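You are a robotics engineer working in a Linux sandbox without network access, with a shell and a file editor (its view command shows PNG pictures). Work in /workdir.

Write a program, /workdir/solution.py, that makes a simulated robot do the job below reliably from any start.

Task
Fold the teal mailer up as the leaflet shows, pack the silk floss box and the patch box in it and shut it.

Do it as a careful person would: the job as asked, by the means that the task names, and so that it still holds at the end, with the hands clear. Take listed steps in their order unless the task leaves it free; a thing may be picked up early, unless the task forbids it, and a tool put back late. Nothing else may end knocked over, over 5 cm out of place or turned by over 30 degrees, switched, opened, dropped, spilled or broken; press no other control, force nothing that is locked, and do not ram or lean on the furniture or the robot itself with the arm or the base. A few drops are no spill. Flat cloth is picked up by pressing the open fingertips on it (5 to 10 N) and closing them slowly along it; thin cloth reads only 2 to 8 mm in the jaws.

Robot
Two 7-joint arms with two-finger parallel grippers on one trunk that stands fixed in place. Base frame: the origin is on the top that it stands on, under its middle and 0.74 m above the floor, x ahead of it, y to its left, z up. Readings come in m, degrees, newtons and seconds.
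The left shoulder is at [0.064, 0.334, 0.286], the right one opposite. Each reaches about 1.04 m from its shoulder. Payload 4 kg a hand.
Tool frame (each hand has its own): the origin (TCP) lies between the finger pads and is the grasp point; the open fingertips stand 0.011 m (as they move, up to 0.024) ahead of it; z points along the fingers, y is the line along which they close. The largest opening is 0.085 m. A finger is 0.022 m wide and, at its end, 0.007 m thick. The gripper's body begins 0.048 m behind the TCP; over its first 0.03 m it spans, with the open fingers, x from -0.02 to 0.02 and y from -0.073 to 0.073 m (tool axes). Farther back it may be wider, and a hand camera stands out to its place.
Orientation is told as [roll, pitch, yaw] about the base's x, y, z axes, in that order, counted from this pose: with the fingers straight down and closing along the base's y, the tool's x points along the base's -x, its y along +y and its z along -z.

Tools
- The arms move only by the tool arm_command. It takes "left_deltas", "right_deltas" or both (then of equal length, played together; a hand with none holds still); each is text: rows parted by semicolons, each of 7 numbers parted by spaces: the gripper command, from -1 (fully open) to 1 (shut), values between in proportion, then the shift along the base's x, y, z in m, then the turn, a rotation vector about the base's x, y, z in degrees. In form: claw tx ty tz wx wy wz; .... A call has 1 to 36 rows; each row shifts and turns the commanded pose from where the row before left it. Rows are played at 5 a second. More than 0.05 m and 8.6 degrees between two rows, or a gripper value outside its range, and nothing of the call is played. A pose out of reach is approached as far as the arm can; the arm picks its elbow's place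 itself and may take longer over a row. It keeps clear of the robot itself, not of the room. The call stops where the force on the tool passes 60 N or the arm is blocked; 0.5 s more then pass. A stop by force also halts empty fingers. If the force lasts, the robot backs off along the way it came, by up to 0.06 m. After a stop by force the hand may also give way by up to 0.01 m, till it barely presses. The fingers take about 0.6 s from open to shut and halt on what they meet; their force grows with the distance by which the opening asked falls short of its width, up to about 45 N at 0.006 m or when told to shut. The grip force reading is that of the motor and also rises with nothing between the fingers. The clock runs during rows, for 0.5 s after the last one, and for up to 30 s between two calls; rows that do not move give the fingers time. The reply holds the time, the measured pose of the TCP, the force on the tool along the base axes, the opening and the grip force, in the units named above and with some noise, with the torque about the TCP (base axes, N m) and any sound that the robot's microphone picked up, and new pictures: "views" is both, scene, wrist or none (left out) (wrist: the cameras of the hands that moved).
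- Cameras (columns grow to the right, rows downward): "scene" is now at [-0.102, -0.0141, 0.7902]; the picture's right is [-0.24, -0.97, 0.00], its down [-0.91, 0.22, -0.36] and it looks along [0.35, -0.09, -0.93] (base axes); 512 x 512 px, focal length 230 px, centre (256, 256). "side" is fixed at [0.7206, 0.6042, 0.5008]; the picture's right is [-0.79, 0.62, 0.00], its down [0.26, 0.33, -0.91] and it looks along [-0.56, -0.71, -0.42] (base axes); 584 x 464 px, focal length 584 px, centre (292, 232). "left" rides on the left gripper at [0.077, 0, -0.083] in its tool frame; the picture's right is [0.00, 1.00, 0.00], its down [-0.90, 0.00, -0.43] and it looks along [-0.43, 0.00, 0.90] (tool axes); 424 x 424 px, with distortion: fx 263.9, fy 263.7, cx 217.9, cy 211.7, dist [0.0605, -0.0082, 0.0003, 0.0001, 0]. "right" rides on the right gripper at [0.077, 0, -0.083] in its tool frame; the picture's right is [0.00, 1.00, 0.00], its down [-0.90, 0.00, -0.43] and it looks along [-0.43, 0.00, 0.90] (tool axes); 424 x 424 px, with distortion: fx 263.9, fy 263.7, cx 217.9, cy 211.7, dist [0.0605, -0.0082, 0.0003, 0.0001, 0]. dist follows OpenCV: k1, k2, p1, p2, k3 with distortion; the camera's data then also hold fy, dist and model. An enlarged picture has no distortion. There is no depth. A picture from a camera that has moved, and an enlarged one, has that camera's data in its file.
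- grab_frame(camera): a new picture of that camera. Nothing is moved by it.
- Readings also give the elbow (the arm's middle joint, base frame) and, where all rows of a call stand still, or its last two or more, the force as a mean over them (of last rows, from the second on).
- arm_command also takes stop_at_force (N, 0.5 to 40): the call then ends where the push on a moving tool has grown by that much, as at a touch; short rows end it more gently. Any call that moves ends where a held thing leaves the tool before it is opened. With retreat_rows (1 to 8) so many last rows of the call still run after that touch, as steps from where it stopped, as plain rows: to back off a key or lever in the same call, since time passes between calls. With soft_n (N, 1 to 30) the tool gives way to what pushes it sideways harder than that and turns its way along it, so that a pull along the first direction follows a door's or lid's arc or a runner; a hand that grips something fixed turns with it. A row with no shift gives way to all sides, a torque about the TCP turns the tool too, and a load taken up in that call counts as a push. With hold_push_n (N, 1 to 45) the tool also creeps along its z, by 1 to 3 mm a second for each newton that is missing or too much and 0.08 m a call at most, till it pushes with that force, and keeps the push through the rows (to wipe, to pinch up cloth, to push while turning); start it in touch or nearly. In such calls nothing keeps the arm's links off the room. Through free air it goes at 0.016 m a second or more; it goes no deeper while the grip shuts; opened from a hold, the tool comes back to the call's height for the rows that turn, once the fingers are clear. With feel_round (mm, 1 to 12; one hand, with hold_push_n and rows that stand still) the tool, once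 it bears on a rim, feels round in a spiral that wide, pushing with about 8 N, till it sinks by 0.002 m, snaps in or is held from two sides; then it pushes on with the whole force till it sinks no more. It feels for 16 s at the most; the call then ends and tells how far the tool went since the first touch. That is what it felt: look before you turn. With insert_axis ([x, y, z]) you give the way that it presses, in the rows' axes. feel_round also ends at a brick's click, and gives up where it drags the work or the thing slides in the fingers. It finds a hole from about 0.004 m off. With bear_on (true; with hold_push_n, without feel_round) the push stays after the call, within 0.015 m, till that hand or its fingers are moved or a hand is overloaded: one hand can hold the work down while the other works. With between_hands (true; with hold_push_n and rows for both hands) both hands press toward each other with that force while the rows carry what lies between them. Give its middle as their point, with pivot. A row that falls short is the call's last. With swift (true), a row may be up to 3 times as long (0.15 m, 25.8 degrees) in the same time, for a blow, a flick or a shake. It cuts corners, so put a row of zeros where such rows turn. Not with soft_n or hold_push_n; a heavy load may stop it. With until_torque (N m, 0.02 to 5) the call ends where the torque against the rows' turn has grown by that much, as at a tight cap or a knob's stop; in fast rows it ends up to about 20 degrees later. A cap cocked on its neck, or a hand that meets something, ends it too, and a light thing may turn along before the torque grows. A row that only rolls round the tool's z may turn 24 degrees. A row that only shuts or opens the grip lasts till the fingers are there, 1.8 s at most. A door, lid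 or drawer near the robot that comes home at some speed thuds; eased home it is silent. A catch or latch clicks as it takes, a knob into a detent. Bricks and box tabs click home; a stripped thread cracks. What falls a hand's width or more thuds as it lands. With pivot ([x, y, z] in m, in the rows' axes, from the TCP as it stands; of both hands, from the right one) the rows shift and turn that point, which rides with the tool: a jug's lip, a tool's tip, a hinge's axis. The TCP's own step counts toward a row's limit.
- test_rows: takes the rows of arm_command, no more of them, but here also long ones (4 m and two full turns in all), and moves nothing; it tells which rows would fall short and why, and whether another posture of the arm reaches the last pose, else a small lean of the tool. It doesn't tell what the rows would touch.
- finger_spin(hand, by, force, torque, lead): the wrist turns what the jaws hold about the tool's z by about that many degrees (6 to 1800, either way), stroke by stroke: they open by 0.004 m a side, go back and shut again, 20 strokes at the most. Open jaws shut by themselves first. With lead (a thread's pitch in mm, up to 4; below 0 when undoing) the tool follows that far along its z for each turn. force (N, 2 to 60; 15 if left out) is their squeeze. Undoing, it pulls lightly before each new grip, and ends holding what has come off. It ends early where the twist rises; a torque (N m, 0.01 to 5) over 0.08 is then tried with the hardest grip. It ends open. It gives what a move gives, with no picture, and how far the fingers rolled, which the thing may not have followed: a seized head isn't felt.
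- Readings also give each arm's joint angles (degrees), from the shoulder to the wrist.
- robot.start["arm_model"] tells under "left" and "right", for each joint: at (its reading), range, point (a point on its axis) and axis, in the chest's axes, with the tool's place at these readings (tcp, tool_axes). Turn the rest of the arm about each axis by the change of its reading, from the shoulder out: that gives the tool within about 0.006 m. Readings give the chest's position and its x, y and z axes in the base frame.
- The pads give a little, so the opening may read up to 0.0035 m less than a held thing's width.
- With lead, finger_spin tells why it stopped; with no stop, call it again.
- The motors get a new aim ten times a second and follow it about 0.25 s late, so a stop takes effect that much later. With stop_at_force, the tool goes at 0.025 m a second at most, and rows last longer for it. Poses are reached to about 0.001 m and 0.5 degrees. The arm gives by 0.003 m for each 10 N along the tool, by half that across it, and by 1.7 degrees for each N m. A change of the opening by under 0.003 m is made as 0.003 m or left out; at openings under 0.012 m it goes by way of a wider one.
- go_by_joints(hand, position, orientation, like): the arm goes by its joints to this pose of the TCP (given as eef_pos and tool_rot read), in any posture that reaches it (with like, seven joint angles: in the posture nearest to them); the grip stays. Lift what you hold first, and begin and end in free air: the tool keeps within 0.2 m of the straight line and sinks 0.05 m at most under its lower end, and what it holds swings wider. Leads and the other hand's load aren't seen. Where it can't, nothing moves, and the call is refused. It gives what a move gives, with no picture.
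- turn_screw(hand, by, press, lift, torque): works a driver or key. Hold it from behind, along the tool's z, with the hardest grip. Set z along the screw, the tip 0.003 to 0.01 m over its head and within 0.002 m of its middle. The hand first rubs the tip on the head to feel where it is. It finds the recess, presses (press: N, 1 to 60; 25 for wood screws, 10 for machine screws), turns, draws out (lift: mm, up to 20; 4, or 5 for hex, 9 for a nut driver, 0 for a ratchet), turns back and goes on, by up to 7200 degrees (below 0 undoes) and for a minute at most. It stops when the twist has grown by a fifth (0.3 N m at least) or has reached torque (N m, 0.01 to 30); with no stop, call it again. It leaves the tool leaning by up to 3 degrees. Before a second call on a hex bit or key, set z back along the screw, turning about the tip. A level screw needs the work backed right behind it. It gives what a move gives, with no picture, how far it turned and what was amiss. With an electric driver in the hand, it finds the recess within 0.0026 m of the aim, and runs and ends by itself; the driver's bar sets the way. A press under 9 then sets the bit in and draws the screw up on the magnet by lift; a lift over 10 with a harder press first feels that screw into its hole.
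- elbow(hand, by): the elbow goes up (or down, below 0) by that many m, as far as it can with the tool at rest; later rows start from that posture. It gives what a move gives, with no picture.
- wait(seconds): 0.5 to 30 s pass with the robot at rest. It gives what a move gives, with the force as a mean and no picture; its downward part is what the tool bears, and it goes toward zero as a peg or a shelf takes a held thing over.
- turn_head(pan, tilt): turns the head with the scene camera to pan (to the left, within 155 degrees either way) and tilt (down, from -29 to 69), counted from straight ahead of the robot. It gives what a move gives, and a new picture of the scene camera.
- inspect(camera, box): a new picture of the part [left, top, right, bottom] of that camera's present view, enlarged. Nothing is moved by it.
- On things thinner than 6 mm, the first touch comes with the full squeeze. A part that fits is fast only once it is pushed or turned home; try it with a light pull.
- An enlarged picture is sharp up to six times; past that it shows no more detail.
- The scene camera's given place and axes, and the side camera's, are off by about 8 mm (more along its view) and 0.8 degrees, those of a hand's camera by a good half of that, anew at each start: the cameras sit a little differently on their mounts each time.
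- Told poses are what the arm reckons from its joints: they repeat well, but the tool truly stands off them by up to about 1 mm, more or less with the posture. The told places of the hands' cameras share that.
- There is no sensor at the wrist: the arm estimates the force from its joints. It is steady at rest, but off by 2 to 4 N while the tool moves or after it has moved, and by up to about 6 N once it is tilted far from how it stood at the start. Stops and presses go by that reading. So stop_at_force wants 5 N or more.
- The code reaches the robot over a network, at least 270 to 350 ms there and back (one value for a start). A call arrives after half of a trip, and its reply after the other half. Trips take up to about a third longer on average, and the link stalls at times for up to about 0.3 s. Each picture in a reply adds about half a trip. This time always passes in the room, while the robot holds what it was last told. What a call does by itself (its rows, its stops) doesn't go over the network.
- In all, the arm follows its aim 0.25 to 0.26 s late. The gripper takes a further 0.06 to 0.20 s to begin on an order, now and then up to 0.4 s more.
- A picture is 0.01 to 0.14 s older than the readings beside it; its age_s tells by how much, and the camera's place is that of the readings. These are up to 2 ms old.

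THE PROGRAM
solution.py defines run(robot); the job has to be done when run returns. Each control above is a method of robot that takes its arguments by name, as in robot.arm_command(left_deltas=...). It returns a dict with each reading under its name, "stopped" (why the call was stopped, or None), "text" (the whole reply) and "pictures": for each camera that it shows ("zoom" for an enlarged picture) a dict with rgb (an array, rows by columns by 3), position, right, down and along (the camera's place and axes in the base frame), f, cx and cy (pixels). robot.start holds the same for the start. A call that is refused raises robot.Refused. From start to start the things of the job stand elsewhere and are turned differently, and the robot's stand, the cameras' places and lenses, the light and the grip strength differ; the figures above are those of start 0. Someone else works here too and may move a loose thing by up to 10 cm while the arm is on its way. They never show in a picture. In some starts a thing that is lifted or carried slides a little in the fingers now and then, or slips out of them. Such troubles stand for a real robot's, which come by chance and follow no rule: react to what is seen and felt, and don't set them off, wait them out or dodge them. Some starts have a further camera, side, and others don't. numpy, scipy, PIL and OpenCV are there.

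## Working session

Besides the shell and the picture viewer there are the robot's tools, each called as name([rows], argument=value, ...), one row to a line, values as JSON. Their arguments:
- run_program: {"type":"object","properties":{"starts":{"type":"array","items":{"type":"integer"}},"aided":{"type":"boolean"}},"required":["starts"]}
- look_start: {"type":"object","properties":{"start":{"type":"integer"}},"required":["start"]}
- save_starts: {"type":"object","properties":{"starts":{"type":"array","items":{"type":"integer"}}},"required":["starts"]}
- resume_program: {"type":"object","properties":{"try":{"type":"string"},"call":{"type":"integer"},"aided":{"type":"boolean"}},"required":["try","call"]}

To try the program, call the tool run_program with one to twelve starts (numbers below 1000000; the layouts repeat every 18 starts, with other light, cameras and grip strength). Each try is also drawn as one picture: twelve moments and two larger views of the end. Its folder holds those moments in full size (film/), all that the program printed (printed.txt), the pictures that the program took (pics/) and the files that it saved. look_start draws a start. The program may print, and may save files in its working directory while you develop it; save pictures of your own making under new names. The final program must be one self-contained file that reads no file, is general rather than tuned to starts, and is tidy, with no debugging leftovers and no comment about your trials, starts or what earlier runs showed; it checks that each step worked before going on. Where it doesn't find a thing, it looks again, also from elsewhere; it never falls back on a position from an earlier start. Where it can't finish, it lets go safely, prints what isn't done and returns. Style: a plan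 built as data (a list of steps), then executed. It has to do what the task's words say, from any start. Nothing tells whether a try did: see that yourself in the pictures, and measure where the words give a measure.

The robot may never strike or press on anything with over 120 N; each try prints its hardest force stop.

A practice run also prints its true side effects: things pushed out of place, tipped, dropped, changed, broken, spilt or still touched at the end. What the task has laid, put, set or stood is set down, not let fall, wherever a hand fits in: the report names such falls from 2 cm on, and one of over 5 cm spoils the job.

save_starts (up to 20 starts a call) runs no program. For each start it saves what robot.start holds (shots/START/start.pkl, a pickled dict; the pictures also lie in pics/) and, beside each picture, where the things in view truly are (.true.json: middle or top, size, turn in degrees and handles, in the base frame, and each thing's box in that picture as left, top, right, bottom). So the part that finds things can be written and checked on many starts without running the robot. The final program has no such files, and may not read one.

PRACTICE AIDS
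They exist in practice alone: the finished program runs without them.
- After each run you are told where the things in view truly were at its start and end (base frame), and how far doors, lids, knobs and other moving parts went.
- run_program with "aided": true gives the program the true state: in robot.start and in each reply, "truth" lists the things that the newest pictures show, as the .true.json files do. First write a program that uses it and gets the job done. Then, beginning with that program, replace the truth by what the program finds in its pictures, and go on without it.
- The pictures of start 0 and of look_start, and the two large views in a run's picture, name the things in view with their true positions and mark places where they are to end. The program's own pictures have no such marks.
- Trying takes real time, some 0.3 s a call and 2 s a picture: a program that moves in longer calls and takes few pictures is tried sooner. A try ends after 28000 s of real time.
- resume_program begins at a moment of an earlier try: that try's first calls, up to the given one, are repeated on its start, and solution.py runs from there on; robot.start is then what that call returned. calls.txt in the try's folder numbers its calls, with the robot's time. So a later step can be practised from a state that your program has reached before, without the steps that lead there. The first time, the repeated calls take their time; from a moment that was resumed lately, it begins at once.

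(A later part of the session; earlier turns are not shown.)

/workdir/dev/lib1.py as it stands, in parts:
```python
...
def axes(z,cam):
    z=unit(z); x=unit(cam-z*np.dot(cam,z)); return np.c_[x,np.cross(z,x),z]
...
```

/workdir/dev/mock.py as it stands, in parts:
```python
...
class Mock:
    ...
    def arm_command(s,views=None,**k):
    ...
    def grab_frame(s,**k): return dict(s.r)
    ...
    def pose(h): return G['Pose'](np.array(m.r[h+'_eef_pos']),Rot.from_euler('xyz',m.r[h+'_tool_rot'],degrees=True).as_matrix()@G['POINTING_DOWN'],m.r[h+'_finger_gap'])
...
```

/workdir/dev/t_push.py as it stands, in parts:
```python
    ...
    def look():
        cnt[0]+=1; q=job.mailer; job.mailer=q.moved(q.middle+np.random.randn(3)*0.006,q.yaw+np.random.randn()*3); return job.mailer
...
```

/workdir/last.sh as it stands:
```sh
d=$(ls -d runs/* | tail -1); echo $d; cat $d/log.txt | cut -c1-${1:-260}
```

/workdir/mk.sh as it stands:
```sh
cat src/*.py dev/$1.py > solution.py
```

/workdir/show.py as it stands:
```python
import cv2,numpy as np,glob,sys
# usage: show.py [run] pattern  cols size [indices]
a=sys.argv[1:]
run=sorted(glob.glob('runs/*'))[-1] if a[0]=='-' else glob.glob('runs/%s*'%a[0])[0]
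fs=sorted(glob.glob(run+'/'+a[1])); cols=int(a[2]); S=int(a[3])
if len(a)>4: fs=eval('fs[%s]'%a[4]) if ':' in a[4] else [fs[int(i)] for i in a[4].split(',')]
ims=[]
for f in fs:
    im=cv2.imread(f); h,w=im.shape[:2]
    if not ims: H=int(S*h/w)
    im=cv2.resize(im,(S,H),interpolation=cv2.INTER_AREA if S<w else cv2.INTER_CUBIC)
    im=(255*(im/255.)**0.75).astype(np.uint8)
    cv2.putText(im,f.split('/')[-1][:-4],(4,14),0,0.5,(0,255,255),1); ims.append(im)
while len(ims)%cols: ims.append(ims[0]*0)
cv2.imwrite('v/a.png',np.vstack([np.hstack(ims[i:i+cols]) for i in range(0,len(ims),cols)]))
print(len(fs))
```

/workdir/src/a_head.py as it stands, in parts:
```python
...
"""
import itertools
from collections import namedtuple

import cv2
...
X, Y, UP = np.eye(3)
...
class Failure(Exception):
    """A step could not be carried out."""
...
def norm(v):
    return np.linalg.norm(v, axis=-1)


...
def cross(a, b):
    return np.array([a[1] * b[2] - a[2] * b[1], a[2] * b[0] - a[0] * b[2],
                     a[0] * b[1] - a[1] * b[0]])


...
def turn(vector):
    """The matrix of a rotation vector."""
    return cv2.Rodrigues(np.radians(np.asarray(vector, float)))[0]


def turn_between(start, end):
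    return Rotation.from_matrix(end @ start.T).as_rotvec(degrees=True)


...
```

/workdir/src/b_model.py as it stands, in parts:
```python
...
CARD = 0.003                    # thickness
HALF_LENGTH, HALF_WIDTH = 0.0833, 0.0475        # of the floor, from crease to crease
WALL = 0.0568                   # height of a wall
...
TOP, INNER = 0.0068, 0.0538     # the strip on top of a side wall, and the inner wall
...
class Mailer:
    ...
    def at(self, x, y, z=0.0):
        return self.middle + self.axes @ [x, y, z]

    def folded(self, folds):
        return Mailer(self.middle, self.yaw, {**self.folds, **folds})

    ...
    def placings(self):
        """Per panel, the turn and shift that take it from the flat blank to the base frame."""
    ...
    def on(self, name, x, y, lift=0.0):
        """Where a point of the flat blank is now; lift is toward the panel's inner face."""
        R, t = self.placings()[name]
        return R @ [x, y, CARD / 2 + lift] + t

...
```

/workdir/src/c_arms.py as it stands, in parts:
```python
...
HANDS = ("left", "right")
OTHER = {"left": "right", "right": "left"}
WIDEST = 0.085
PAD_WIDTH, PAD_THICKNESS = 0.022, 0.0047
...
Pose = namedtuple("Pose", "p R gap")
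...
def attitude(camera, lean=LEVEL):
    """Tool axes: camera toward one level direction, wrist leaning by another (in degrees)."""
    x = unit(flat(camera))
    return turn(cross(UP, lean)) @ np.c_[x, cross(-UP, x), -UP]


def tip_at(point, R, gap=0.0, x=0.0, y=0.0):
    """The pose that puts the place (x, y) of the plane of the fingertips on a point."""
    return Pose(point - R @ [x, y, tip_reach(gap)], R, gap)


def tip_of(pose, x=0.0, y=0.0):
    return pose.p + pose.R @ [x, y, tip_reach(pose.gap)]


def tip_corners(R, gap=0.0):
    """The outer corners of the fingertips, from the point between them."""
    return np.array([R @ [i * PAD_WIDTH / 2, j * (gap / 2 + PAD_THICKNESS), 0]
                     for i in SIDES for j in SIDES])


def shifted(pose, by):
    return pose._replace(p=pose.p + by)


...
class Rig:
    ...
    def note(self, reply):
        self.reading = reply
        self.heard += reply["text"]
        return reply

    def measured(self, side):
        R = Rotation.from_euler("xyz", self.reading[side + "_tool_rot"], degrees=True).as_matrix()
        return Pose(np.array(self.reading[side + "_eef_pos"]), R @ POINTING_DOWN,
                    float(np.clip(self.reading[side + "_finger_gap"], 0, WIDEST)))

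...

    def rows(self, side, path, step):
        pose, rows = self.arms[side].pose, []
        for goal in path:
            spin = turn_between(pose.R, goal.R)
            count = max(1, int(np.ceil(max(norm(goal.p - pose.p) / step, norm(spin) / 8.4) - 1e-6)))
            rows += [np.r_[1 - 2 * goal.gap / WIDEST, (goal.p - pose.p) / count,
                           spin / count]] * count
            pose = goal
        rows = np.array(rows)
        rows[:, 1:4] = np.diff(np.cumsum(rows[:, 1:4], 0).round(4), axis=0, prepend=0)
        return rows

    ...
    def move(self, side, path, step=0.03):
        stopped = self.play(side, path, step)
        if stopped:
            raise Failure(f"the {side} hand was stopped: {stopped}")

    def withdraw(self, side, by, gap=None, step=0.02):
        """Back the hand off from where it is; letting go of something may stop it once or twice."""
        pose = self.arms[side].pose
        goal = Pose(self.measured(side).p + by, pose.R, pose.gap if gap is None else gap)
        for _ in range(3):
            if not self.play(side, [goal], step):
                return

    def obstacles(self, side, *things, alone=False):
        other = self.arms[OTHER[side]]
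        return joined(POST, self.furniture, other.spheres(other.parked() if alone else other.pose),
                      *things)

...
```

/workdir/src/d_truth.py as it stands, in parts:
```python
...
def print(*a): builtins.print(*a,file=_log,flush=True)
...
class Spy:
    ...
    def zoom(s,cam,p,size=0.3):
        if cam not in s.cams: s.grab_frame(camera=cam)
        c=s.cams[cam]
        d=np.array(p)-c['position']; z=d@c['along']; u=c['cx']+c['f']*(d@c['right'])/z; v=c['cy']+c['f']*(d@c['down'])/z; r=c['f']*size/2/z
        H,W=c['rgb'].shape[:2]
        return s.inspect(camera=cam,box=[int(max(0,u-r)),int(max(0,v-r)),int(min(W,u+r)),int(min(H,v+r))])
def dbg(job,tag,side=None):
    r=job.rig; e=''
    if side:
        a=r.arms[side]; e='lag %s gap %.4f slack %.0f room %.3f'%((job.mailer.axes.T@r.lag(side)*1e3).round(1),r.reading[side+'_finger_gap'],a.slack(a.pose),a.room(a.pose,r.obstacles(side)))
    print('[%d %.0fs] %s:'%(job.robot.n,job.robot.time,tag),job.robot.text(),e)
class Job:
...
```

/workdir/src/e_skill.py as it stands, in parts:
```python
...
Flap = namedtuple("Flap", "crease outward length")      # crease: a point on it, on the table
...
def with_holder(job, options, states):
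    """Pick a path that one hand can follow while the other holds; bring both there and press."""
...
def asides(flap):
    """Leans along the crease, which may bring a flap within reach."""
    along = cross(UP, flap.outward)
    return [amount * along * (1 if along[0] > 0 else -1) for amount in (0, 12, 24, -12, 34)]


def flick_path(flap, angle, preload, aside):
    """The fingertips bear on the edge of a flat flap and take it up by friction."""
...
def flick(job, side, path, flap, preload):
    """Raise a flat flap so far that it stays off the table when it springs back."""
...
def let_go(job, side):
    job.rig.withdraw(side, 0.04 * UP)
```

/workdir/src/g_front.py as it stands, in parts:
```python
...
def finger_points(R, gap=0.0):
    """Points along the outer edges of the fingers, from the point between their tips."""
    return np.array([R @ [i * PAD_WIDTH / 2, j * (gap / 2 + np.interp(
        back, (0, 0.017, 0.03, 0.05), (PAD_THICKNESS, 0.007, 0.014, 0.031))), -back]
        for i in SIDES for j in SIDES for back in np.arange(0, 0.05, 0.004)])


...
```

resume_program(try="033_start9", call=72, aided=true)

```text
start 9: the program ran to its end; ended at 214 s after 25 calls; force stops 0; side effects: none; picture: runs/034_start9/film.png
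truly, at the start (base frame, m): teal mailer middle [0.107, 0.148, 0.002], turned -175.0 degrees; silk floss box middle [0.166, -0.272, 0.008], turned -117.0 degrees; teal mailer inside top [0.107, 0.144, 0.003], turned -175.0 degrees; patch box middle [0.184, 0.39, 0.008], turned -107.0 degrees; teal mailer left inner wall middle [0.281, 0.162, 0.002], turned to -0.0 degrees (shut 90.0, open 0.0); teal mailer left wall top middle [0.25, 0.159, 0.002], turned to -0.0 degrees (shut 90.0, open 0.0); teal mailer left back ear middle [0.213, 0.082, 0.002], turned to 0.0 degrees (shut 90.0, open 0.0); teal mailer left outer wall middle [0.219, 0.157, 0.002], turned to -0.0 degrees (shut 90.0, open 0.0); teal mailer left lid wing middle [0.211, 0.006, 0.002], turned to 0.0 degrees (shut 90.0, open 0.0); teal mailer left front ear middle [0.201, 0.23, 0.002], turned to -0.0 degrees (shut 90.0, open 0.0); teal mailer back wall middle [0.113, 0.072, 0.002], turned to -0.0 degrees (shut 90.0, open 0.0)
truly, at the end (base frame, m): teal mailer middle [0.179, 0.027, 0.002], turned 116.0 degrees; silk floss box middle [0.166, -0.272, 0.008], turned -117.0 degrees; teal mailer inside top [0.175, 0.025, 0.003], turned 116.0 degrees; patch box middle [0.184, 0.39, 0.008], turned -107.0 degrees; teal mailer left front ear middle [0.249, -0.029, 0.034], turned to 87.4 degrees (shut 90.0, open 0.0); teal mailer right back ear middle [0.081, 0.091, 0.026], turned to -0.9 degrees (shut 90.0, open 0.0); teal mailer right outer wall middle [0.13, 0.127, 0.002], turned to 0.1 degrees (shut 90.0, open 0.0); teal mailer right front ear middle [0.191, 0.144, 0.025], turned to -13.7 degrees (shut 90.0, open 0.0); teal mailer back wall middle [0.125, 0.0, 0.027], turned to 64.0 degrees (shut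 90.0, open 0.0); teal mailer front wall middle [0.231, 0.052, 0.028], turned to 67.7 degrees (shut 90.0, open 0.0); teal mailer right lid wing middle [0.056, 0.07, 0.094], turned to 0.4 degrees (shut 90.0, open 0.0); teal mailer left back ear middle [0.178, -0.065, 0.035], turned to 85.3 degrees (shut 90.0, open 0.0); teal mailer left outer wall middle [0.228, -0.074, 0.002], turned to 0.0 degrees (shut 90.0, open 0.0); teal mailer right wall top middle [0.116, 0.156, 0.002], turned to 0.0 degrees (shut 90.0, open 0.0); teal mailer lid middle [0.096, -0.014, 0.094], turned to 0.8 degrees (shut 90.0, open 0.0); teal mailer left wall top middle [0.242, -0.103, 0.002], turned to -0.4 degrees (shut 90.0, open 0.0)
truly, parts that move: teal mailer left inner wall turns from 90 (shut) to 0 (open) degrees: -0 at the start, -0 to 0.5 on the way, 0.5 at the end; teal mailer left wall top turns from 90 (shut) to 0 (open) degrees: -0 at the start, -0.5 to -0 on the way, -0.4 at the end; teal mailer left back ear turns from 90 (shut) to 0 (open) degrees: 0 at the start, -0.9 to 161.4 on the way, 85.3 at the end; teal mailer left outer wall turns from 90 (shut) to 0 (open) degrees: -0 at the start, -0 to 0.1 on the way, 0 at the end; teal mailer left lid wing turns from 90 (shut) to 0 (open) degrees: 0 at the start, 0 to 0.3 on the way, 0.3 at the end; teal mailer left front ear turns from 90 (shut) to 0 (open) degrees: -0 at the start, -30.5 to 165.5 on the way, 87.4 at the end; teal mailer back wall turns from 90 (shut) to 0 (open) degrees: -0 at the start, -0 to 77.8 on the way, 64 at the end; teal mailer front wall turns from 90 (shut) to 0 (open) degrees: 21.6 at the start, 21.6 to 147.9 on the way, 67.7 at the end
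```

```bash
cd /workdir && sh last.sh 300; python3 show.py - 'pics/*zoom.png' 3 400
```

```text
runs/034_start9
[1 166s] start: front=82 back=73 tuck=28 fe+=-14 fe-=-14 | [0.179, 0.027, 0.002] 116  
hold left [ 0.06   -0.      0.0064] [-0.27 -0.14 -0.95] [ 0.9  0.4 -0.3] work [-0.1307  0.1137  0.0566] [-0.59  0.4  -0.71]
TIGHT right -0.0055 [0.125  0.0952 0.0661] [ 0.1483 -0.1499  0.0738]
[7 182s] sweep: front=82 back=78 tuck=28? fe+=-14 fe-=-14 be-=64 | [0.179, 0.027, 0.002] 116  lag [0.  0.1 0.2] gap 0.0000 slack 24 room 0.061
[9 185s] sweep: front=82 back=64 tuck=28? fe+=-14 fe-=-14 be-=161 | [0.179, 0.027, 0.002] 116  lag [-0.3 -0.4 -0.1] gap 0.0000 slack 27 room 0.011
[12 189s] rest: front=82 back=64 tuck=28? fe+=-14 fe-=-14 be-=85 | [0.179, 0.027, 0.002] 116  
hold left [ 0.06   -0.      0.0051] [ 0.12  0.12 -0.98] [0.9 0.4 0.2] work [-0.1347 -0.0848  0.0635] [ 0.  0. -1.]
[19 204s] sweep: front=93 back=64 tuck=28? fe+=-14 fe-=58 be-=85 | [0.179, 0.027, 0.002] 116  lag [-0.2 -0.1  0.4] gap 0.0000 slack 10 room 0.048
[21 208s] sweep: front=68 back=64 tuck=28? fe+=-14 fe-=165 be-=85 | [0.179, 0.027, 0.002] 116  lag [0.2 0.2 0.2] gap 0.0000 slack 14 room 0.005
[24 212s] rest: front=68 back=64 tuck=28? fe+=-14 fe-=87 be-=85 | [0.179, 0.027, 0.002] 116  
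7
```

View /workdir/v/a.png

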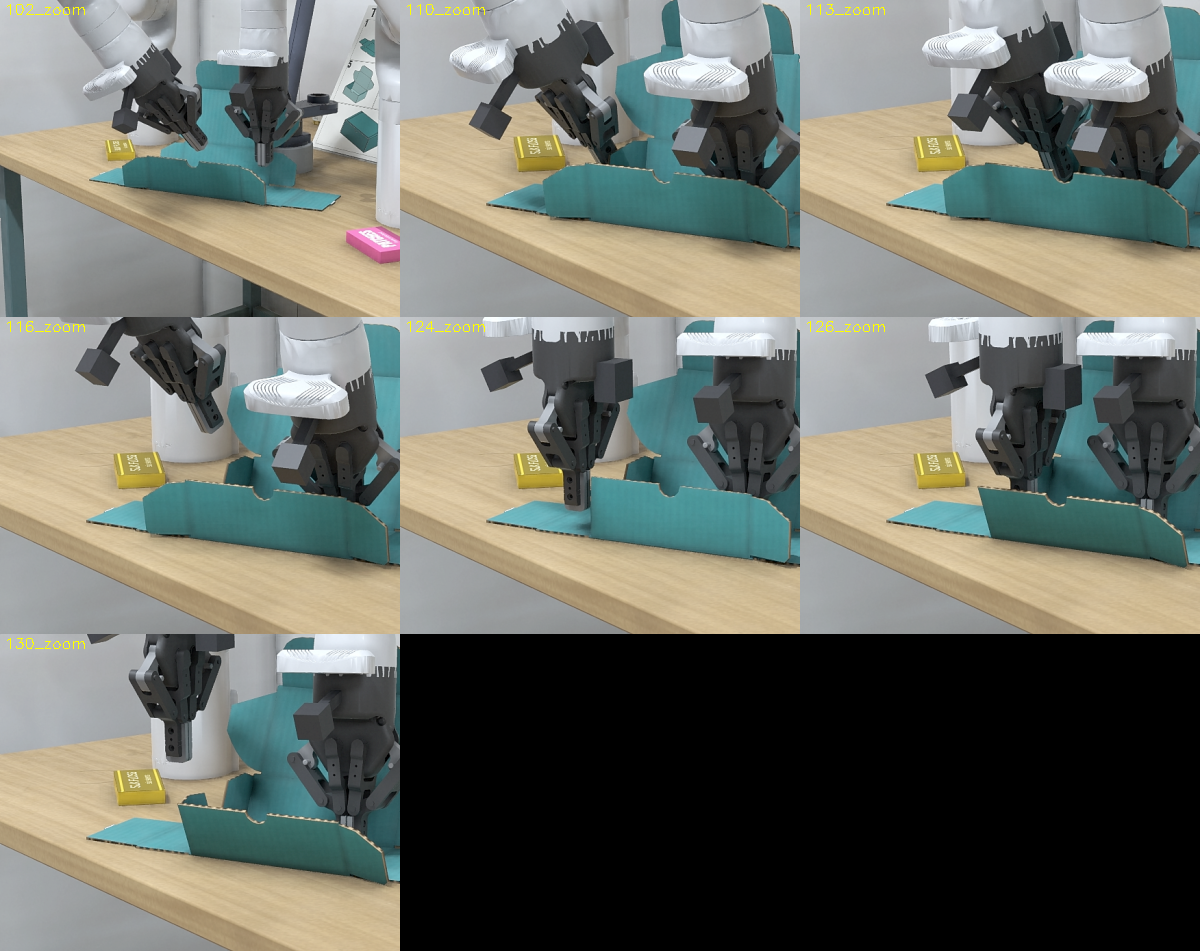

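```bash
cd /workdir && cat > src/h_side.py <<'EOF'
# ---------------------------------------------------------------- the side walls

INNER_X = HALF_LENGTH + WALL + TOP      # where the inner wall begins in the flat blank


def inner_flap(mailer, s, y):
    return Flap(mailer.at(s * (INNER_X - TOP / 2), y), s * mailer.x, INNER + TOP / 2)


def inner_wall_flick(job, s, y):
    mailer, flap = job.mailer, inner_flap(job.mailer, s, y)
    spots = [mailer.at(s * x, y, CARD) for x in (0.12, 0.11, 0.10)]
    return ((flick_path(flap, 60, 0.011, aside), spots) for aside in asides(flap)), [mailer]


def rolling_pose(mailer, s, outer, bend, along, lean, gap, aside):
    """The back of the inner finger bears on the inner wall, so far along it from its crease."""
    now = mailer.folded({("outer", s): outer, ("top", s): bend / 2, ("inner", s): bend / 2})
    R = turn(cross(UP, s * mailer.x) * lean) @ attitude(-mailer.y, aside)
    outward, _, inward = (now.placings()["inner", s][0] * [s, 1, 1]).T
    inner = -np.sign(R[:, 1] @ mailer.x * s) * (gap / 2 + PAD_THICKNESS)
    fingers = finger_points(R, gap) - inner * R[:, 1]
    fingers = fingers[(fingers @ R[:, 1]) * np.sign(inner) > -0.001]
    lead = (fingers[fingers @ outward < INNER - along + 0.002] @ inward).max()
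    touch = now.on(("inner", s), s * (INNER_X + along), 0, -CARD / 2)
    return tip_at(touch - lead * inward, R, gap, y=inner)


def roll_over_path(mailer, s, aside):
    bent = mailer.folds["top", s] + mailer.folds["inner", s]
    stages = ((0, bent, 0.040, 30, 0), (10, bent + 5, 0.036, 30, 0), (25, bent + 12, 0.036, 30, 0),
              (40, 42, 0.037, 30, 0), (55, 48, 0.038, 25, 0), (70, 55, 0.039, 15, 0),
              (85, 62, 0.04, 5, 0.025), (91, 75, 0.04, 0, 0.05), (91, 90, 0.038, 0, 0.05),
              (90, 105, 0.038, 0, 0.05), (90, 120, 0.042, 0, 0.05), (90, 135, 0.046, 0, 0.05))
    path = [rolling_pose(mailer, s, *stage, aside) for stage in stages]
    low = tip_of(path[0])[2] + tip_corners(path[0].R)[:, 2].min()
    path[0] = shifted(path[0], max(0, 0.001 - low) * UP)
    return [shifted(path[0], 0.025 * s * mailer.x + up * UP) for up in (0.04, 0)] + path


def roll_over(job, s):
    mailer = job.mailer
    spots = [mailer.at(-s * x, y, CARD) for x in (0.055, 0.045) for y in (0, -0.015)]
    return ((roll_over_path(mailer, s, -aside * mailer.y), spots) for aside in (0, 10, 20)), [mailer]


EOF
cat > dev/e12.py <<'EOF'
def run(robot):
    job=Job(robot); rig=job.rig; job.table_edge=0.28
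    job.robot.grab_frame(camera='side'); m=job.look(); dbg(job,'start')
    for h in HANDS: rig.arms[h].pose=rig.arms[h].pose._replace(gap=0)
    s=-1; y=-0.022
    side,path=with_holder(job,*inner_wall_flick(job,s,y)); flick(job,side,path,inner_flap(m,s,y),0.011); let_go(job,OTHER[side])
    job.robot.zoom('side',m.at(s*0.1,0,0.05),0.3); m=job.look(); dbg(job,'rest')
    side,path=with_holder(job,*roll_over(job,s)); n=len(path)
    rig.move(side,path[1:4],0.012); dbg(job,'roll',side)
    for k in range(4,n,2):
        rig.move(side,path[k:k+2],0.008); job.robot.zoom('side',m.at(s*0.1,0,0.05),0.3); dbg(job,'roll',side)
    p=path[-1]; end=tip_at(m.at(s*0.080,0,0.025),p.R,0.0)
    for k in (0.33,0.66,1):
        g=0.05*(1-k); t=tip_of(p)+k*(tip_of(end)-tip_of(p))
        rig.move(side,[tip_at(t,p.R,g)]*3,0.004); dbg(job,'close',side)
    job.robot.zoom('side',m.at(s*0.1,0,0.05),0.3)
    rig.withdraw(side,0*UP,0.03); dbg(job,'open',side); rig.withdraw(side,0.07*UP); job.robot.zoom('side',m.at(s*0.1,0,0.05),0.3); dbg(job,'end')
EOF
sh mk.sh e12; tail -1 runs/034_start9/calls.txt
```

```text
97 213.6 s arm_command
```

resume_program(try="034_start9", call=97, aided=true)

```text
start 9: the program ran to its end; ended at 285 s after 34 calls; force stops 0; side effects: gift mailer is still touched; picture: runs/035_start9/film.png
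truly, at the start (base frame, m): teal mailer middle [0.107, 0.148, 0.002], turned -175.0 degrees; silk floss box middle [0.166, -0.272, 0.008], turned -117.0 degrees; teal mailer inside top [0.107, 0.144, 0.003], turned -175.0 degrees; patch box middle [0.184, 0.39, 0.008], turned -107.0 degrees; teal mailer left inner wall middle [0.281, 0.162, 0.002], turned to -0.0 degrees (shut 90.0, open 0.0); teal mailer left wall top middle [0.25, 0.159, 0.002], turned to -0.0 degrees (shut 90.0, open 0.0); teal mailer left back ear middle [0.213, 0.082, 0.002], turned to 0.0 degrees (shut 90.0, open 0.0); teal mailer left outer wall middle [0.219, 0.157, 0.002], turned to -0.0 degrees (shut 90.0, open 0.0); teal mailer left lid wing middle [0.211, 0.006, 0.002], turned to 0.0 degrees (shut 90.0, open 0.0); teal mailer left front ear middle [0.201, 0.23, 0.002], turned to -0.0 degrees (shut 90.0, open 0.0); teal mailer back wall middle [0.113, 0.072, 0.002], turned to -0.0 degrees (shut 90.0, open 0.0)
truly, at the end (base frame, m): teal mailer middle [0.178, 0.03, 0.002], turned 116.0 degrees; silk floss box middle [0.166, -0.272, 0.008], turned -117.0 degrees; teal mailer inside top [0.174, 0.028, 0.003], turned 116.0 degrees; patch box middle [0.184, 0.39, 0.008], turned -107.0 degrees; teal mailer left inner wall middle [0.22, -0.057, 0.065], turned to 74.8 degrees (shut 90.0, open 0.0); teal mailer right outer wall middle [0.129, 0.131, 0.002], turned to 0.0 degrees (shut 90.0, open 0.0); teal mailer right front ear middle [0.19, 0.147, 0.025], turned to -13.7 degrees (shut 90.0, open 0.0); teal mailer front wall middle [0.23, 0.055, 0.028], turned to 68.0 degrees (shut 90.0, open 0.0); teal mailer right back ear middle [0.081, 0.095, 0.026], turned to -0.8 degrees (shut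 90.0, open 0.0); teal mailer left wall top middle [0.23, -0.079, 0.049], turned to 27.0 degrees (shut 90.0, open 0.0); teal mailer back wall middle [0.124, 0.004, 0.027], turned to 64.5 degrees (shut 90.0, open 0.0); teal mailer right wall top middle [0.115, 0.16, 0.002], turned to 0.0 degrees (shut 90.0, open 0.0); teal mailer left front ear middle [0.248, -0.027, 0.034], turned to 84.8 degrees (shut 90.0, open 0.0); teal mailer left back ear middle [0.176, -0.061, 0.035], turned to 85.3 degrees (shut 90.0, open 0.0); teal mailer left lid wing middle [0.136, -0.093, 0.095], turned to 0.3 degrees (shut 90.0, open 0.0); teal mailer left outer wall middle [0.222, -0.062, 0.024], turned to 50.2 degrees (shut 90.0, open 0.0)
truly, parts that move: teal mailer left inner wall turns from 90 (shut) to 0 (open) degrees: -0 at the start, -0 to 137 on the way, 74.8 at the end; teal mailer left wall top turns from 90 (shut) to 0 (open) degrees: -0 at the start, -0.4 to 56.9 on the way, 27 at the end; teal mailer left back ear turns from 90 (shut) to 0 (open) degrees: 0 at the start, -0.9 to 161.4 on the way, 85.3 at the end; teal mailer left outer wall turns from 90 (shut) to 0 (open) degrees: -0 at the start, -0 to 93.8 on the way, 50.2 at the end; teal mailer left lid wing turns from 90 (shut) to 0 (open) degrees: 0 at the start, 0 to 0.3 on the way, 0.3 at the end; teal mailer left front ear turns from 90 (shut) to 0 (open) degrees: -0 at the start, -13.8 to 165.5 on the way, 84.8 at the end; teal mailer back wall turns from 90 (shut) to 0 (open) degrees: -0 at the start, -0 to 77.8 on the way, 64.5 at the end; teal mailer right back ear turns from 90 (shut) to 0 (open) degrees: -0.9 at the start, -0.9 to -0.8 on the way, -0.8 at the end
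```

```bash
cd /workdir && sh last.sh 300; python3 show.py - 'pics/*zoom.png' 3 400
```

```text
runs/035_start9
[1 214s] start: front=68 back=64 fe+=-14 fe-=87 be-=85 | [0.179, 0.027, 0.002] 116  
hold right [-0.12   -0.022   0.0075] [ 0.43 -0.07 -0.9 ] [-0.4  0.9 -0.3] work [-0.2237 -0.022   0.03  ] [ 0.  0. -1.]
[8 238s] edge err -0.0025: front=68 back=64 tuck=28 fe+=-14 fe-=87 be-=85 t-=2 | [0.177, 0.031, 0.002] 116  lag [-7.4 -0.2  2.8] gap 0.0000 slack 30 room 0.013
[9 242s] flicked: front=68 back=64 tuck=28 fe+=-14 fe-=87 be-=85 t-=14 i-=50 | [0.176, 0.033, 0.002] 116  lag [-0.4  0.2  0.1] gap 0.0000 slack 48 room 0.012
[12 245s] rest: front=68 back=64 tuck=28 fe+=-14 fe-=87 be-=85 i-=22 | [0.177, 0.03, 0.002] 116  
hold left [ 0.055  -0.      0.0064] [-0.27 -0.14 -0.95] [-0.9 -0.4  0.3] work [-0.2208 -0.      0.0433] [-0.22  0.45 -0.87]
TIGHT left -0.0042 [ 0.2836 -0.1378  0.0862] [0.1595 0.0829 0.0595]
TIGHT right -0.004 [ 0.2395 -0.0644  0.0669] [ 0.2791 -0.1793  0.0643]
[17 262s] roll: front=68 back=64 tuck=28? fe+=-14 fe-=87 be-=85? o-=8 t-=5 i-=33 | [0.177, 0.03, 0.002] 116  lag [0.2 0.2 0.2] gap 0.0000 slack 6 room 0.062
[19 265s] roll: front=68 back=64 tuck=28? fe+=-14 fe-=87 be-=85 o-=38 t-=9 i-=41 | [0.177, 0.03, 0.002] 116  lag [ 0.3 -0.5  0.5] gap 0.0000 slack 6 room 0.116
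[21 268s] roll: front=68 back=64 tuck=28? fe+=-14 fe-=87 be-=85 o-=72 t-=10 i-=42 | [0.177, 0.03, 0.002] 116  lag [-0.5 -0.3  0.5] gap 0.0000 slack 12 room 0.053
[23 271s] roll: front=68 back=64 tuck=28? fe+=-14 fe-=99 be-=98 o-=94 t-=14 i-=58 | [0.177, 0.03, 0.002] 116  lag [ 0.1 -0.8  0.6] gap 0.0500 slack 20 room 0.014
[25 273s] roll: front=68 back=64 tuck=28? fe+=-14 fe-=95 be-=94 o-=92 t-=13 i-=92 | [0.177, 0.03, 0.002] 116  lag [-0.3 -0.6  1.1] gap 0.0500 slack 16 room 0.017
[27 275s] roll: front=68 back=64 tuck=28? fe+=-14 fe-=88 be-=88 o-=87 t-=10 i-=127 | [0.177, 0.03, 0.002] 116  lag [ 0.4 -0.3  0.6] gap 0.0500 slack 10 room 0.015
[28 277s] close: front=68 back=64 tuck=28? fe+=-14 fe-=89 be-=90 o-=90 t-=9 i-=137 | [0.177, 0.03, 0.002] 116  lag [ 1.1 -0.7  0.2] gap 0.0343 slack 10 room 0.018
[29 278s] close: front=68 back=64 tuck=28? fe+=-14 fe-=90 be-=90 o-=90 t-=27 i-=132 | [0.178, 0.03, 0.002] 116  lag [ 2.3 -1.   1.4] gap 0.0197 slack 10 room 0.020
[30 280s] close: front=68 back=64 tuck=28? fe+=-14 fe-=90 be-=90 o-=90 t-=54 i-=124 | [0.178, 0.03, 0.002] 116  lag [-0.1 -0.9  0.9] gap 0.0092 slack 10 room 0.022
[32 282s] open: front=68 back=64 tuck=28? fe+=-14 fe-=89 be-=89 o-=89 t-=44 i-=116 | [0.178, 0.03, 0.002] 116  lag [-0.3 -0.4  0.7] gap 0.0300 slack 10 room 0.021
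[34 284s] end: front=68 back=64 tuck=28? fe+=-14 fe-=85 be-=85 o-=50 t-=27 i-=75 | [0.178, 0.03, 0.002] 116  
8
```

View /workdir/v/a.png

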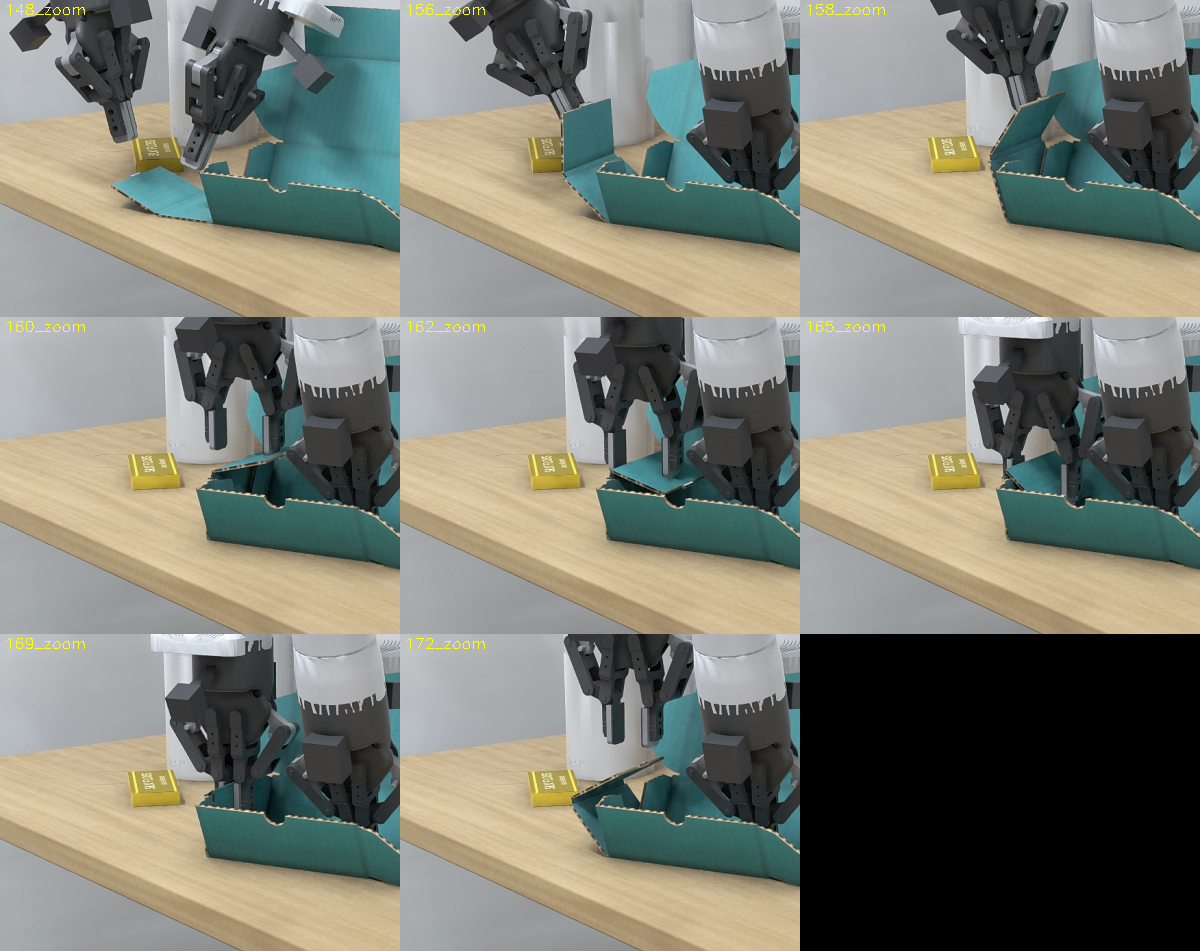

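```bash
cd /workdir && cat > dev/e13.py <<'EOF'
def run(robot):
    job=Job(robot); rig=job.rig; job.table_edge=0.28
    job.robot.grab_frame(camera='side'); m=job.look(); dbg(job,'start')
    s=-1; side='right'; R=rig.arms[side].pose.R
    def go(x,z,g,n=2,tag=''):
        rig.move(side,[tip_at(m.at(s*x,0,z),R,g)]*n,0.002); dbg(job,'x %.3f z %.3f g %.3f F %s grip %.0f'%(x,z,g,m.axes.T@rig.reading[side+'_contact_force'],rig.reading[side+'_grip_force']),side)
    print(m.axes.T@(tip_of(rig.measured(side))-m.middle))
    go(0.076,0.034,0.02)
    go(0.080,0.034,0.008,3)
    for z in (0.031,0.028,0.025,0.021,0.017): go(0.080,z,0.008)
    job.robot.zoom('side',m.at(s*0.1,0,0.05),0.3)
    rig.withdraw(side,0*UP,0.03); dbg(job,'open',side); rig.withdraw(side,0.07*UP); job.robot.zoom('side',m.at(s*0.1,0,0.05),0.3); dbg(job,'end')
EOF
sh mk.sh e13; tail -9 runs/035_start9/calls.txt
```

```text
123 275.0 s arm_command
124 275.3 s inspect
125 276.9 s arm_command
126 278.4 s arm_command
127 280.3 s arm_command
128 280.8 s inspect
129 282.5 s arm_command
130 284.3 s arm_command
131 284.6 s inspect
```

resume_program(try="035_start9", call=125, aided=true)

```text
start 9: the program crashed; ended at 280 s after 2 calls; force stops 0; side effects: gift mailer is still touched; gift mailer left side is still touched; gift mailer left inner is still touched; picture: runs/036_start9/film.png
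truly, at the start (base frame, m): teal mailer middle [0.107, 0.148, 0.002], turned -175.0 degrees; silk floss box middle [0.166, -0.272, 0.008], turned -117.0 degrees; teal mailer inside top [0.107, 0.144, 0.003], turned -175.0 degrees; patch box middle [0.184, 0.39, 0.008], turned -107.0 degrees; teal mailer left inner wall middle [0.281, 0.162, 0.002], turned to -0.0 degrees (shut 90.0, open 0.0); teal mailer left wall top middle [0.25, 0.159, 0.002], turned to -0.0 degrees (shut 90.0, open 0.0); teal mailer left back ear middle [0.213, 0.082, 0.002], turned to 0.0 degrees (shut 90.0, open 0.0); teal mailer left outer wall middle [0.219, 0.157, 0.002], turned to -0.0 degrees (shut 90.0, open 0.0); teal mailer left lid wing middle [0.211, 0.006, 0.002], turned to 0.0 degrees (shut 90.0, open 0.0); teal mailer left front ear middle [0.201, 0.23, 0.002], turned to -0.0 degrees (shut 90.0, open 0.0); teal mailer back wall middle [0.113, 0.072, 0.002], turned to -0.0 degrees (shut 90.0, open 0.0)
truly, at the end (base frame, m): teal mailer middle [0.178, 0.03, 0.002], turned 116.0 degrees; silk floss box middle [0.166, -0.272, 0.008], turned -117.0 degrees; teal mailer inside top [0.174, 0.028, 0.003], turned 116.0 degrees; patch box middle [0.184, 0.39, 0.008], turned -107.0 degrees; teal mailer left wall top middle [0.213, -0.044, 0.062], turned to 18.0 degrees (shut 90.0, open 0.0); teal mailer left inner wall middle [0.207, -0.032, 0.04], turned to 134.6 degrees (shut 90.0, open 0.0); teal mailer left outer wall middle [0.213, -0.045, 0.03], turned to 90.5 degrees (shut 90.0, open 0.0); teal mailer left front ear middle [0.247, -0.026, 0.034], turned to 90.0 degrees (shut 90.0, open 0.0); teal mailer left back ear middle [0.175, -0.06, 0.035], turned to 90.1 degrees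 (shut 90.0, open 0.0); teal mailer right outer wall middle [0.129, 0.131, 0.002], turned to 0.1 degrees (shut 90.0, open 0.0); teal mailer right front ear middle [0.191, 0.147, 0.025], turned to -13.7 degrees (shut 90.0, open 0.0); teal mailer front wall middle [0.23, 0.055, 0.028], turned to 67.8 degrees (shut 90.0, open 0.0); teal mailer right back ear middle [0.081, 0.095, 0.026], turned to -0.9 degrees (shut 90.0, open 0.0); teal mailer back wall middle [0.124, 0.004, 0.027], turned to 64.3 degrees (shut 90.0, open 0.0); teal mailer right wall top middle [0.115, 0.16, 0.002], turned to 0.0 degrees (shut 90.0, open 0.0); teal mailer left lid wing middle [0.135, -0.093, 0.094], turned to 0.3 degrees (shut 90.0, open 0.0)
truly, parts that move: teal mailer left inner wall turns from 90 (shut) to 0 (open) degrees: -0 at the start, -0 to 137 on the way, 134.6 at the end; teal mailer left wall top turns from 90 (shut) to 0 (open) degrees: -0 at the start, -0.4 to 18 on the way, 18 at the end; teal mailer left back ear turns from 90 (shut) to 0 (open) degrees: 0 at the start, 0 to 98.3 on the way, 90.1 at the end; teal mailer left outer wall turns from 90 (shut) to 0 (open) degrees: -0 at the start, -0 to 93.8 on the way, 90.5 at the end; teal mailer left lid wing turns from 90 (shut) to 0 (open) degrees: 0 at the start, 0 to 0.3 on the way, 0.3 at the end; teal mailer left front ear turns from 90 (shut) to 0 (open) degrees: -0 at the start, -0 to 99.7 on the way, 90 at the end; teal mailer back wall turns from 90 (shut) to 0 (open) degrees: -0 at the start, -0 to 64.3 on the way, 64.3 at the end; teal mailer right back ear turns from 90 (shut) to 0 (open) degrees: -0.9 at the start, -0.9 to -0.9 on the way, -0.9 at the end
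Traceback (most recent call last):
  File "solution.py", line 1012, in run
    go(0.076,0.034,0.02)
    ~~^^^^^^^^^^^^^^^^^^
  File "solution.py", line 1010, in go
    rig.move(side,[tip_at(m.at(s*x,0,z),R,g)]*n,0.002); dbg(job,'x %.3f z %.3f g %.3f F %s grip %.0f'%(x,z,g,m.axes.T@rig.reading[side+'_contact_force'],rig.reading[side+'_grip_force']),side)
    ~~~~~~~~^^^^^^^^^^^^^^^^^^^^^^^^^^^^^^^^^^^^^^^^^^
  File "solution.py", line 387, in move
    raise Failure(f"the {side} hand was stopped: {stopped}")
<run_path>.Failure: the right hand was stopped: stopped in row 5 (right hand): the held thing left the tool; the commanded pose is now the measured one
```

```bash
cd /workdir && sh last.sh 300
```

```text
runs/036_start9
[1 277s] start: front=68 back=64 fe+=-14 fe-=89 be-=90 o-=90 t-=9 i-=137 | [0.177, 0.03, 0.002] 116  
[-0.0744 -0.0007  0.0284]
   ! 2 ['stopped in row 5 (right hand): the held thing left the tool; the commanded pose is now the measured one']
```

```bash
cd /workdir && python3 - <<'EOF'
s=open('src/c_arms.py').read()
a=s.index('    def rows(self'); b=s.index('    def obstacles(self')
s=s[:a]+'''    def steps(self, side, path, step):
        """The path cut into poses that are one row apart."""
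        pose, poses = self.arms[side].pose, []
        for goal in path:
            spin = turn_between(pose.R, goal.R)
            count = max(1, int(np.ceil(max(norm(goal.p - pose.p) / step, norm(spin) / 8.4) - 1e-6)))
            poses += [Pose(pose.p + k * (goal.p - pose.p), turn(k * spin) @ pose.R, goal.gap)
                      for k in np.arange(1, count + 1) / count]
            pose = goal
        return poses

    def play(self, side, path, step=0.03, **options):
        """Follow a path, `step` metres a row; tells why the hand was stopped, if it was.

        Card that slides off the fingers ends a call too; then the rest is played."""
        arm, stops = self.arms[side], 0
        while path:
            path = self.steps(side, path, step)
            poses = [arm.pose] + path[:36]
            shifts = np.diff(np.round([pose.p - arm.pose.p for pose in poses], 4), axis=0)
            rows = [np.r_[1 - 2 * b.gap / WIDEST, shift, turn_between(a.R, b.R)]
                    for a, b, shift in zip(poses, poses[1:], shifts)]
            text = "; ".join(" ".join(f"{v:.5f}" for v in row) for row in rows)
            reply = self.note(self.robot.arm_command(
                **{side + "_deltas": text}, views="none", **options))
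            stopped = reply["stopped"]
            if "out of reach" in reply["text"] and norm(self.measured(side).p - poses[-1].p) > 0.004:
                stopped = stopped or "out of reach"
            if not stopped:
                arm.pose, path = poses[-1]._replace(p=arm.pose.p + shifts.sum(0)), path[36:]
                continue
            row = re.search(r"row (\\d+)", stopped)
            done = min(int(row.group(1)), len(rows)) - 1 if row else 0
            arm.pose, stops = self.measured(side)._replace(gap=path[done].gap), stops + 1
            if "left the tool" not in stopped or stops > 5:
                return stopped
            path = path[done:]
        return None

    def move(self, side, path, step=0.03):
        stopped = self.play(side, path, step)
        if stopped:
            raise Failure(f"the {side} hand was stopped: {stopped}")

    def withdraw(self, side, by, gap=None, step=0.02):
        """Back the hand off from where it is."""
        pose = self.arms[side].pose
        self.play(side, [Pose(self.measured(side).p + by, pose.R, pose.gap if gap is None else gap)],
                  step)

'''+s[b:]
open('src/c_arms.py','w').write(s)
s=open('src/a_head.py').read()
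s=s.replace("import itertools\n","import itertools\nimport re\n")
open('src/a_head.py','w').write(s)
EOF
sh mk.sh e13
```

```text
(no output)
```

resume_program(try="035_start9", call=125, aided=true)

```text
start 9: the program ran to its end; ended at 294 s after 13 calls; force stops 0; side effects: gift mailer is still touched; picture: runs/037_start9/film.png
truly, at the start (base frame, m): teal mailer middle [0.107, 0.148, 0.002], turned -175.0 degrees; silk floss box middle [0.166, -0.272, 0.008], turned -117.0 degrees; teal mailer inside top [0.107, 0.144, 0.003], turned -175.0 degrees; patch box middle [0.184, 0.39, 0.008], turned -107.0 degrees; teal mailer left inner wall middle [0.281, 0.162, 0.002], turned to -0.0 degrees (shut 90.0, open 0.0); teal mailer left wall top middle [0.25, 0.159, 0.002], turned to -0.0 degrees (shut 90.0, open 0.0); teal mailer left back ear middle [0.213, 0.082, 0.002], turned to 0.0 degrees (shut 90.0, open 0.0); teal mailer left outer wall middle [0.219, 0.157, 0.002], turned to -0.0 degrees (shut 90.0, open 0.0); teal mailer left lid wing middle [0.211, 0.006, 0.002], turned to 0.0 degrees (shut 90.0, open 0.0); teal mailer left front ear middle [0.201, 0.23, 0.002], turned to -0.0 degrees (shut 90.0, open 0.0); teal mailer back wall middle [0.113, 0.072, 0.002], turned to -0.0 degrees (shut 90.0, open 0.0)
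truly, at the end (base frame, m): teal mailer middle [0.179, 0.025, 0.002], turned 116.0 degrees; silk floss box middle [0.166, -0.272, 0.008], turned -117.0 degrees; teal mailer inside top [0.176, 0.023, 0.003], turned 116.0 degrees; patch box middle [0.184, 0.39, 0.008], turned -107.0 degrees; teal mailer left inner wall middle [0.221, -0.06, 0.061], turned to 78.1 degrees (shut 90.0, open 0.0); teal mailer right outer wall middle [0.13, 0.125, 0.002], turned to 0.9 degrees (shut 90.0, open 0.0); teal mailer right front ear middle [0.191, 0.142, 0.025], turned to -13.6 degrees (shut 90.0, open 0.0); teal mailer front wall middle [0.231, 0.05, 0.028], turned to 69.0 degrees (shut 90.0, open 0.0); teal mailer right back ear middle [0.082, 0.089, 0.026], turned to -0.8 degrees (shut 90.0, open 0.0); teal mailer left wall top middle [0.232, -0.083, 0.049], turned to 32.2 degrees (shut 90.0, open 0.0); teal mailer left front ear middle [0.249, -0.031, 0.034], turned to 86.5 degrees (shut 90.0, open 0.0); teal mailer right wall top middle [0.116, 0.154, 0.002], turned to 0.0 degrees (shut 90.0, open 0.0); teal mailer left back ear middle [0.179, -0.066, 0.035], turned to 85.3 degrees (shut 90.0, open 0.0); teal mailer back wall middle [0.125, -0.002, 0.027], turned to 64.5 degrees (shut 90.0, open 0.0); teal mailer left outer wall middle [0.224, -0.067, 0.024], turned to 50.3 degrees (shut 90.0, open 0.0); teal mailer left lid wing middle [0.138, -0.099, 0.094], turned to 0.3 degrees (shut 90.0, open 0.0)
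truly, parts that move: teal mailer left inner wall turns from 90 (shut) to 0 (open) degrees: -0 at the start, -0 to 137 on the way, 78.1 at the end; teal mailer left wall top turns from 90 (shut) to 0 (open) degrees: -0 at the start, -0 to 60.2 on the way, 32.2 at the end; teal mailer left back ear turns from 90 (shut) to 0 (open) degrees: 0 at the start, 0 to 90.2 on the way, 85.3 at the end; teal mailer left outer wall turns from 90 (shut) to 0 (open) degrees: -0 at the start, -0 to 90.6 on the way, 50.3 at the end; teal mailer left lid wing turns from 90 (shut) to 0 (open) degrees: 0 at the start, 0 to 0.3 on the way, 0.3 at the end; teal mailer left front ear turns from 90 (shut) to 0 (open) degrees: -0 at the start, -0 to 90.2 on the way, 86.5 at the end; teal mailer back wall turns from 90 (shut) to 0 (open) degrees: -0 at the start, -0 to 64.5 on the way, 64.5 at the end; teal mailer right outer wall turns from 90 (shut) to 0 (open) degrees: 0.1 at the start, 0.1 to 0.9 on the way, 0.9 at the end
```

```bash
cd /workdir && sh last.sh 300
```

```text
runs/037_start9
[1 277s] start: front=68 back=64 fe+=-14 fe-=89 be-=90 o-=90 t-=9 i-=137 | [0.177, 0.03, 0.002] 116  
[-0.0744 -0.0007  0.0284]
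   ! 2 ['stopped in row 5 (right hand): the held thing left the tool; the commanded pose is now the measured one']
[3 281s] x 0.076 z 0.034 g 0.020 F [-0.3595  0.1753 -1.1   ] grip 5: front=68 back=64 fe+=-14 fe-=90 be-=90 o-=90 t-=18 i-=134 | [0.178, 0.03, 0.002] 116  lag [ 1.  -0.5 -0. ] gap 0.0200 slack 12 room 0.018
[4 282s] x 0.080 z 0.034 g 0.008 F [-0.1665 -1.2539  0.9   ] grip 27: front=68 back=64 fe+=-14 fe-=90 be-=90 o-=91 t-=34 i-=130 | [0.178, 0.028, 0.002] 116  lag [0.4 0.2 0.1] gap 0.0149 slack 11 room 0.022
[5 284s] x 0.080 z 0.031 g 0.008 F [-2.2754 -0.5591  6.4   ] grip 19: front=68 back=64 fe+=-14 fe-=90 be-=90 o-=91 t-=42 i-=127 | [0.178, 0.028, 0.002] 116  lag [-0.2  0.1  2.6] gap 0.0127 slack 11 room 0.021
[6 285s] x 0.080 z 0.028 g 0.008 F [-5.0134  0.4425 12.2   ] grip 13: front=68 back=64 fe+=-14 fe-=90 be-=90 o-=91 t-=50 i-=124 | [0.178, 0.028, 0.002] 116  lag [-1.2 -0.1  4.2] gap 0.0111 slack 10 room 0.021
[7 286s] x 0.080 z 0.025 g 0.008 F [-6.7561  0.2912 10.5   ] grip 9: front=68 back=64 fe+=-14 fe-=90 be-=90 o-=90 t-=56 i-=121 | [0.178, 0.028, 0.002] 116  lag [-1.7 -0.4  3.2] gap 0.0097 slack 10 room 0.020
[8 288s] x 0.080 z 0.021 g 0.008 F [-6.7495 -0.3796  7.7   ] grip 6: front=68 back=64 fe+=-14 fe-=90 be-=90 o-=90 t-=59 i-=120 | [0.178, 0.028, 0.002] 116  lag [-1.5 -0.8  2.6] gap 0.0092 slack 9 room 0.018
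[9 290s] x 0.080 z 0.017 g 0.008 F [-6.5653 -0.9145  8.2   ] grip 6: front=68 back=64 fe+=-14 fe-=90 be-=90 o-=90 t-=60 i-=120 | [0.178, 0.029, 0.002] 116  lag [-1.1 -0.9  2.2] gap 0.0092 slack 8 room 0.017
[11 292s] open: front=68 back=64 fe+=-14 fe-=89 be-=89 o-=89 t-=48 i-=115 | [0.178, 0.029, 0.002] 116  lag [ 0.5 -0.1  0.2] gap 0.0300 slack 8 room 0.018
[13 293s] end: front=69 back=64 fe+=-14 fe-=86 be-=85 o-=50 t-=32 i-=78 | [0.179, 0.025, 0.002] 116  
```

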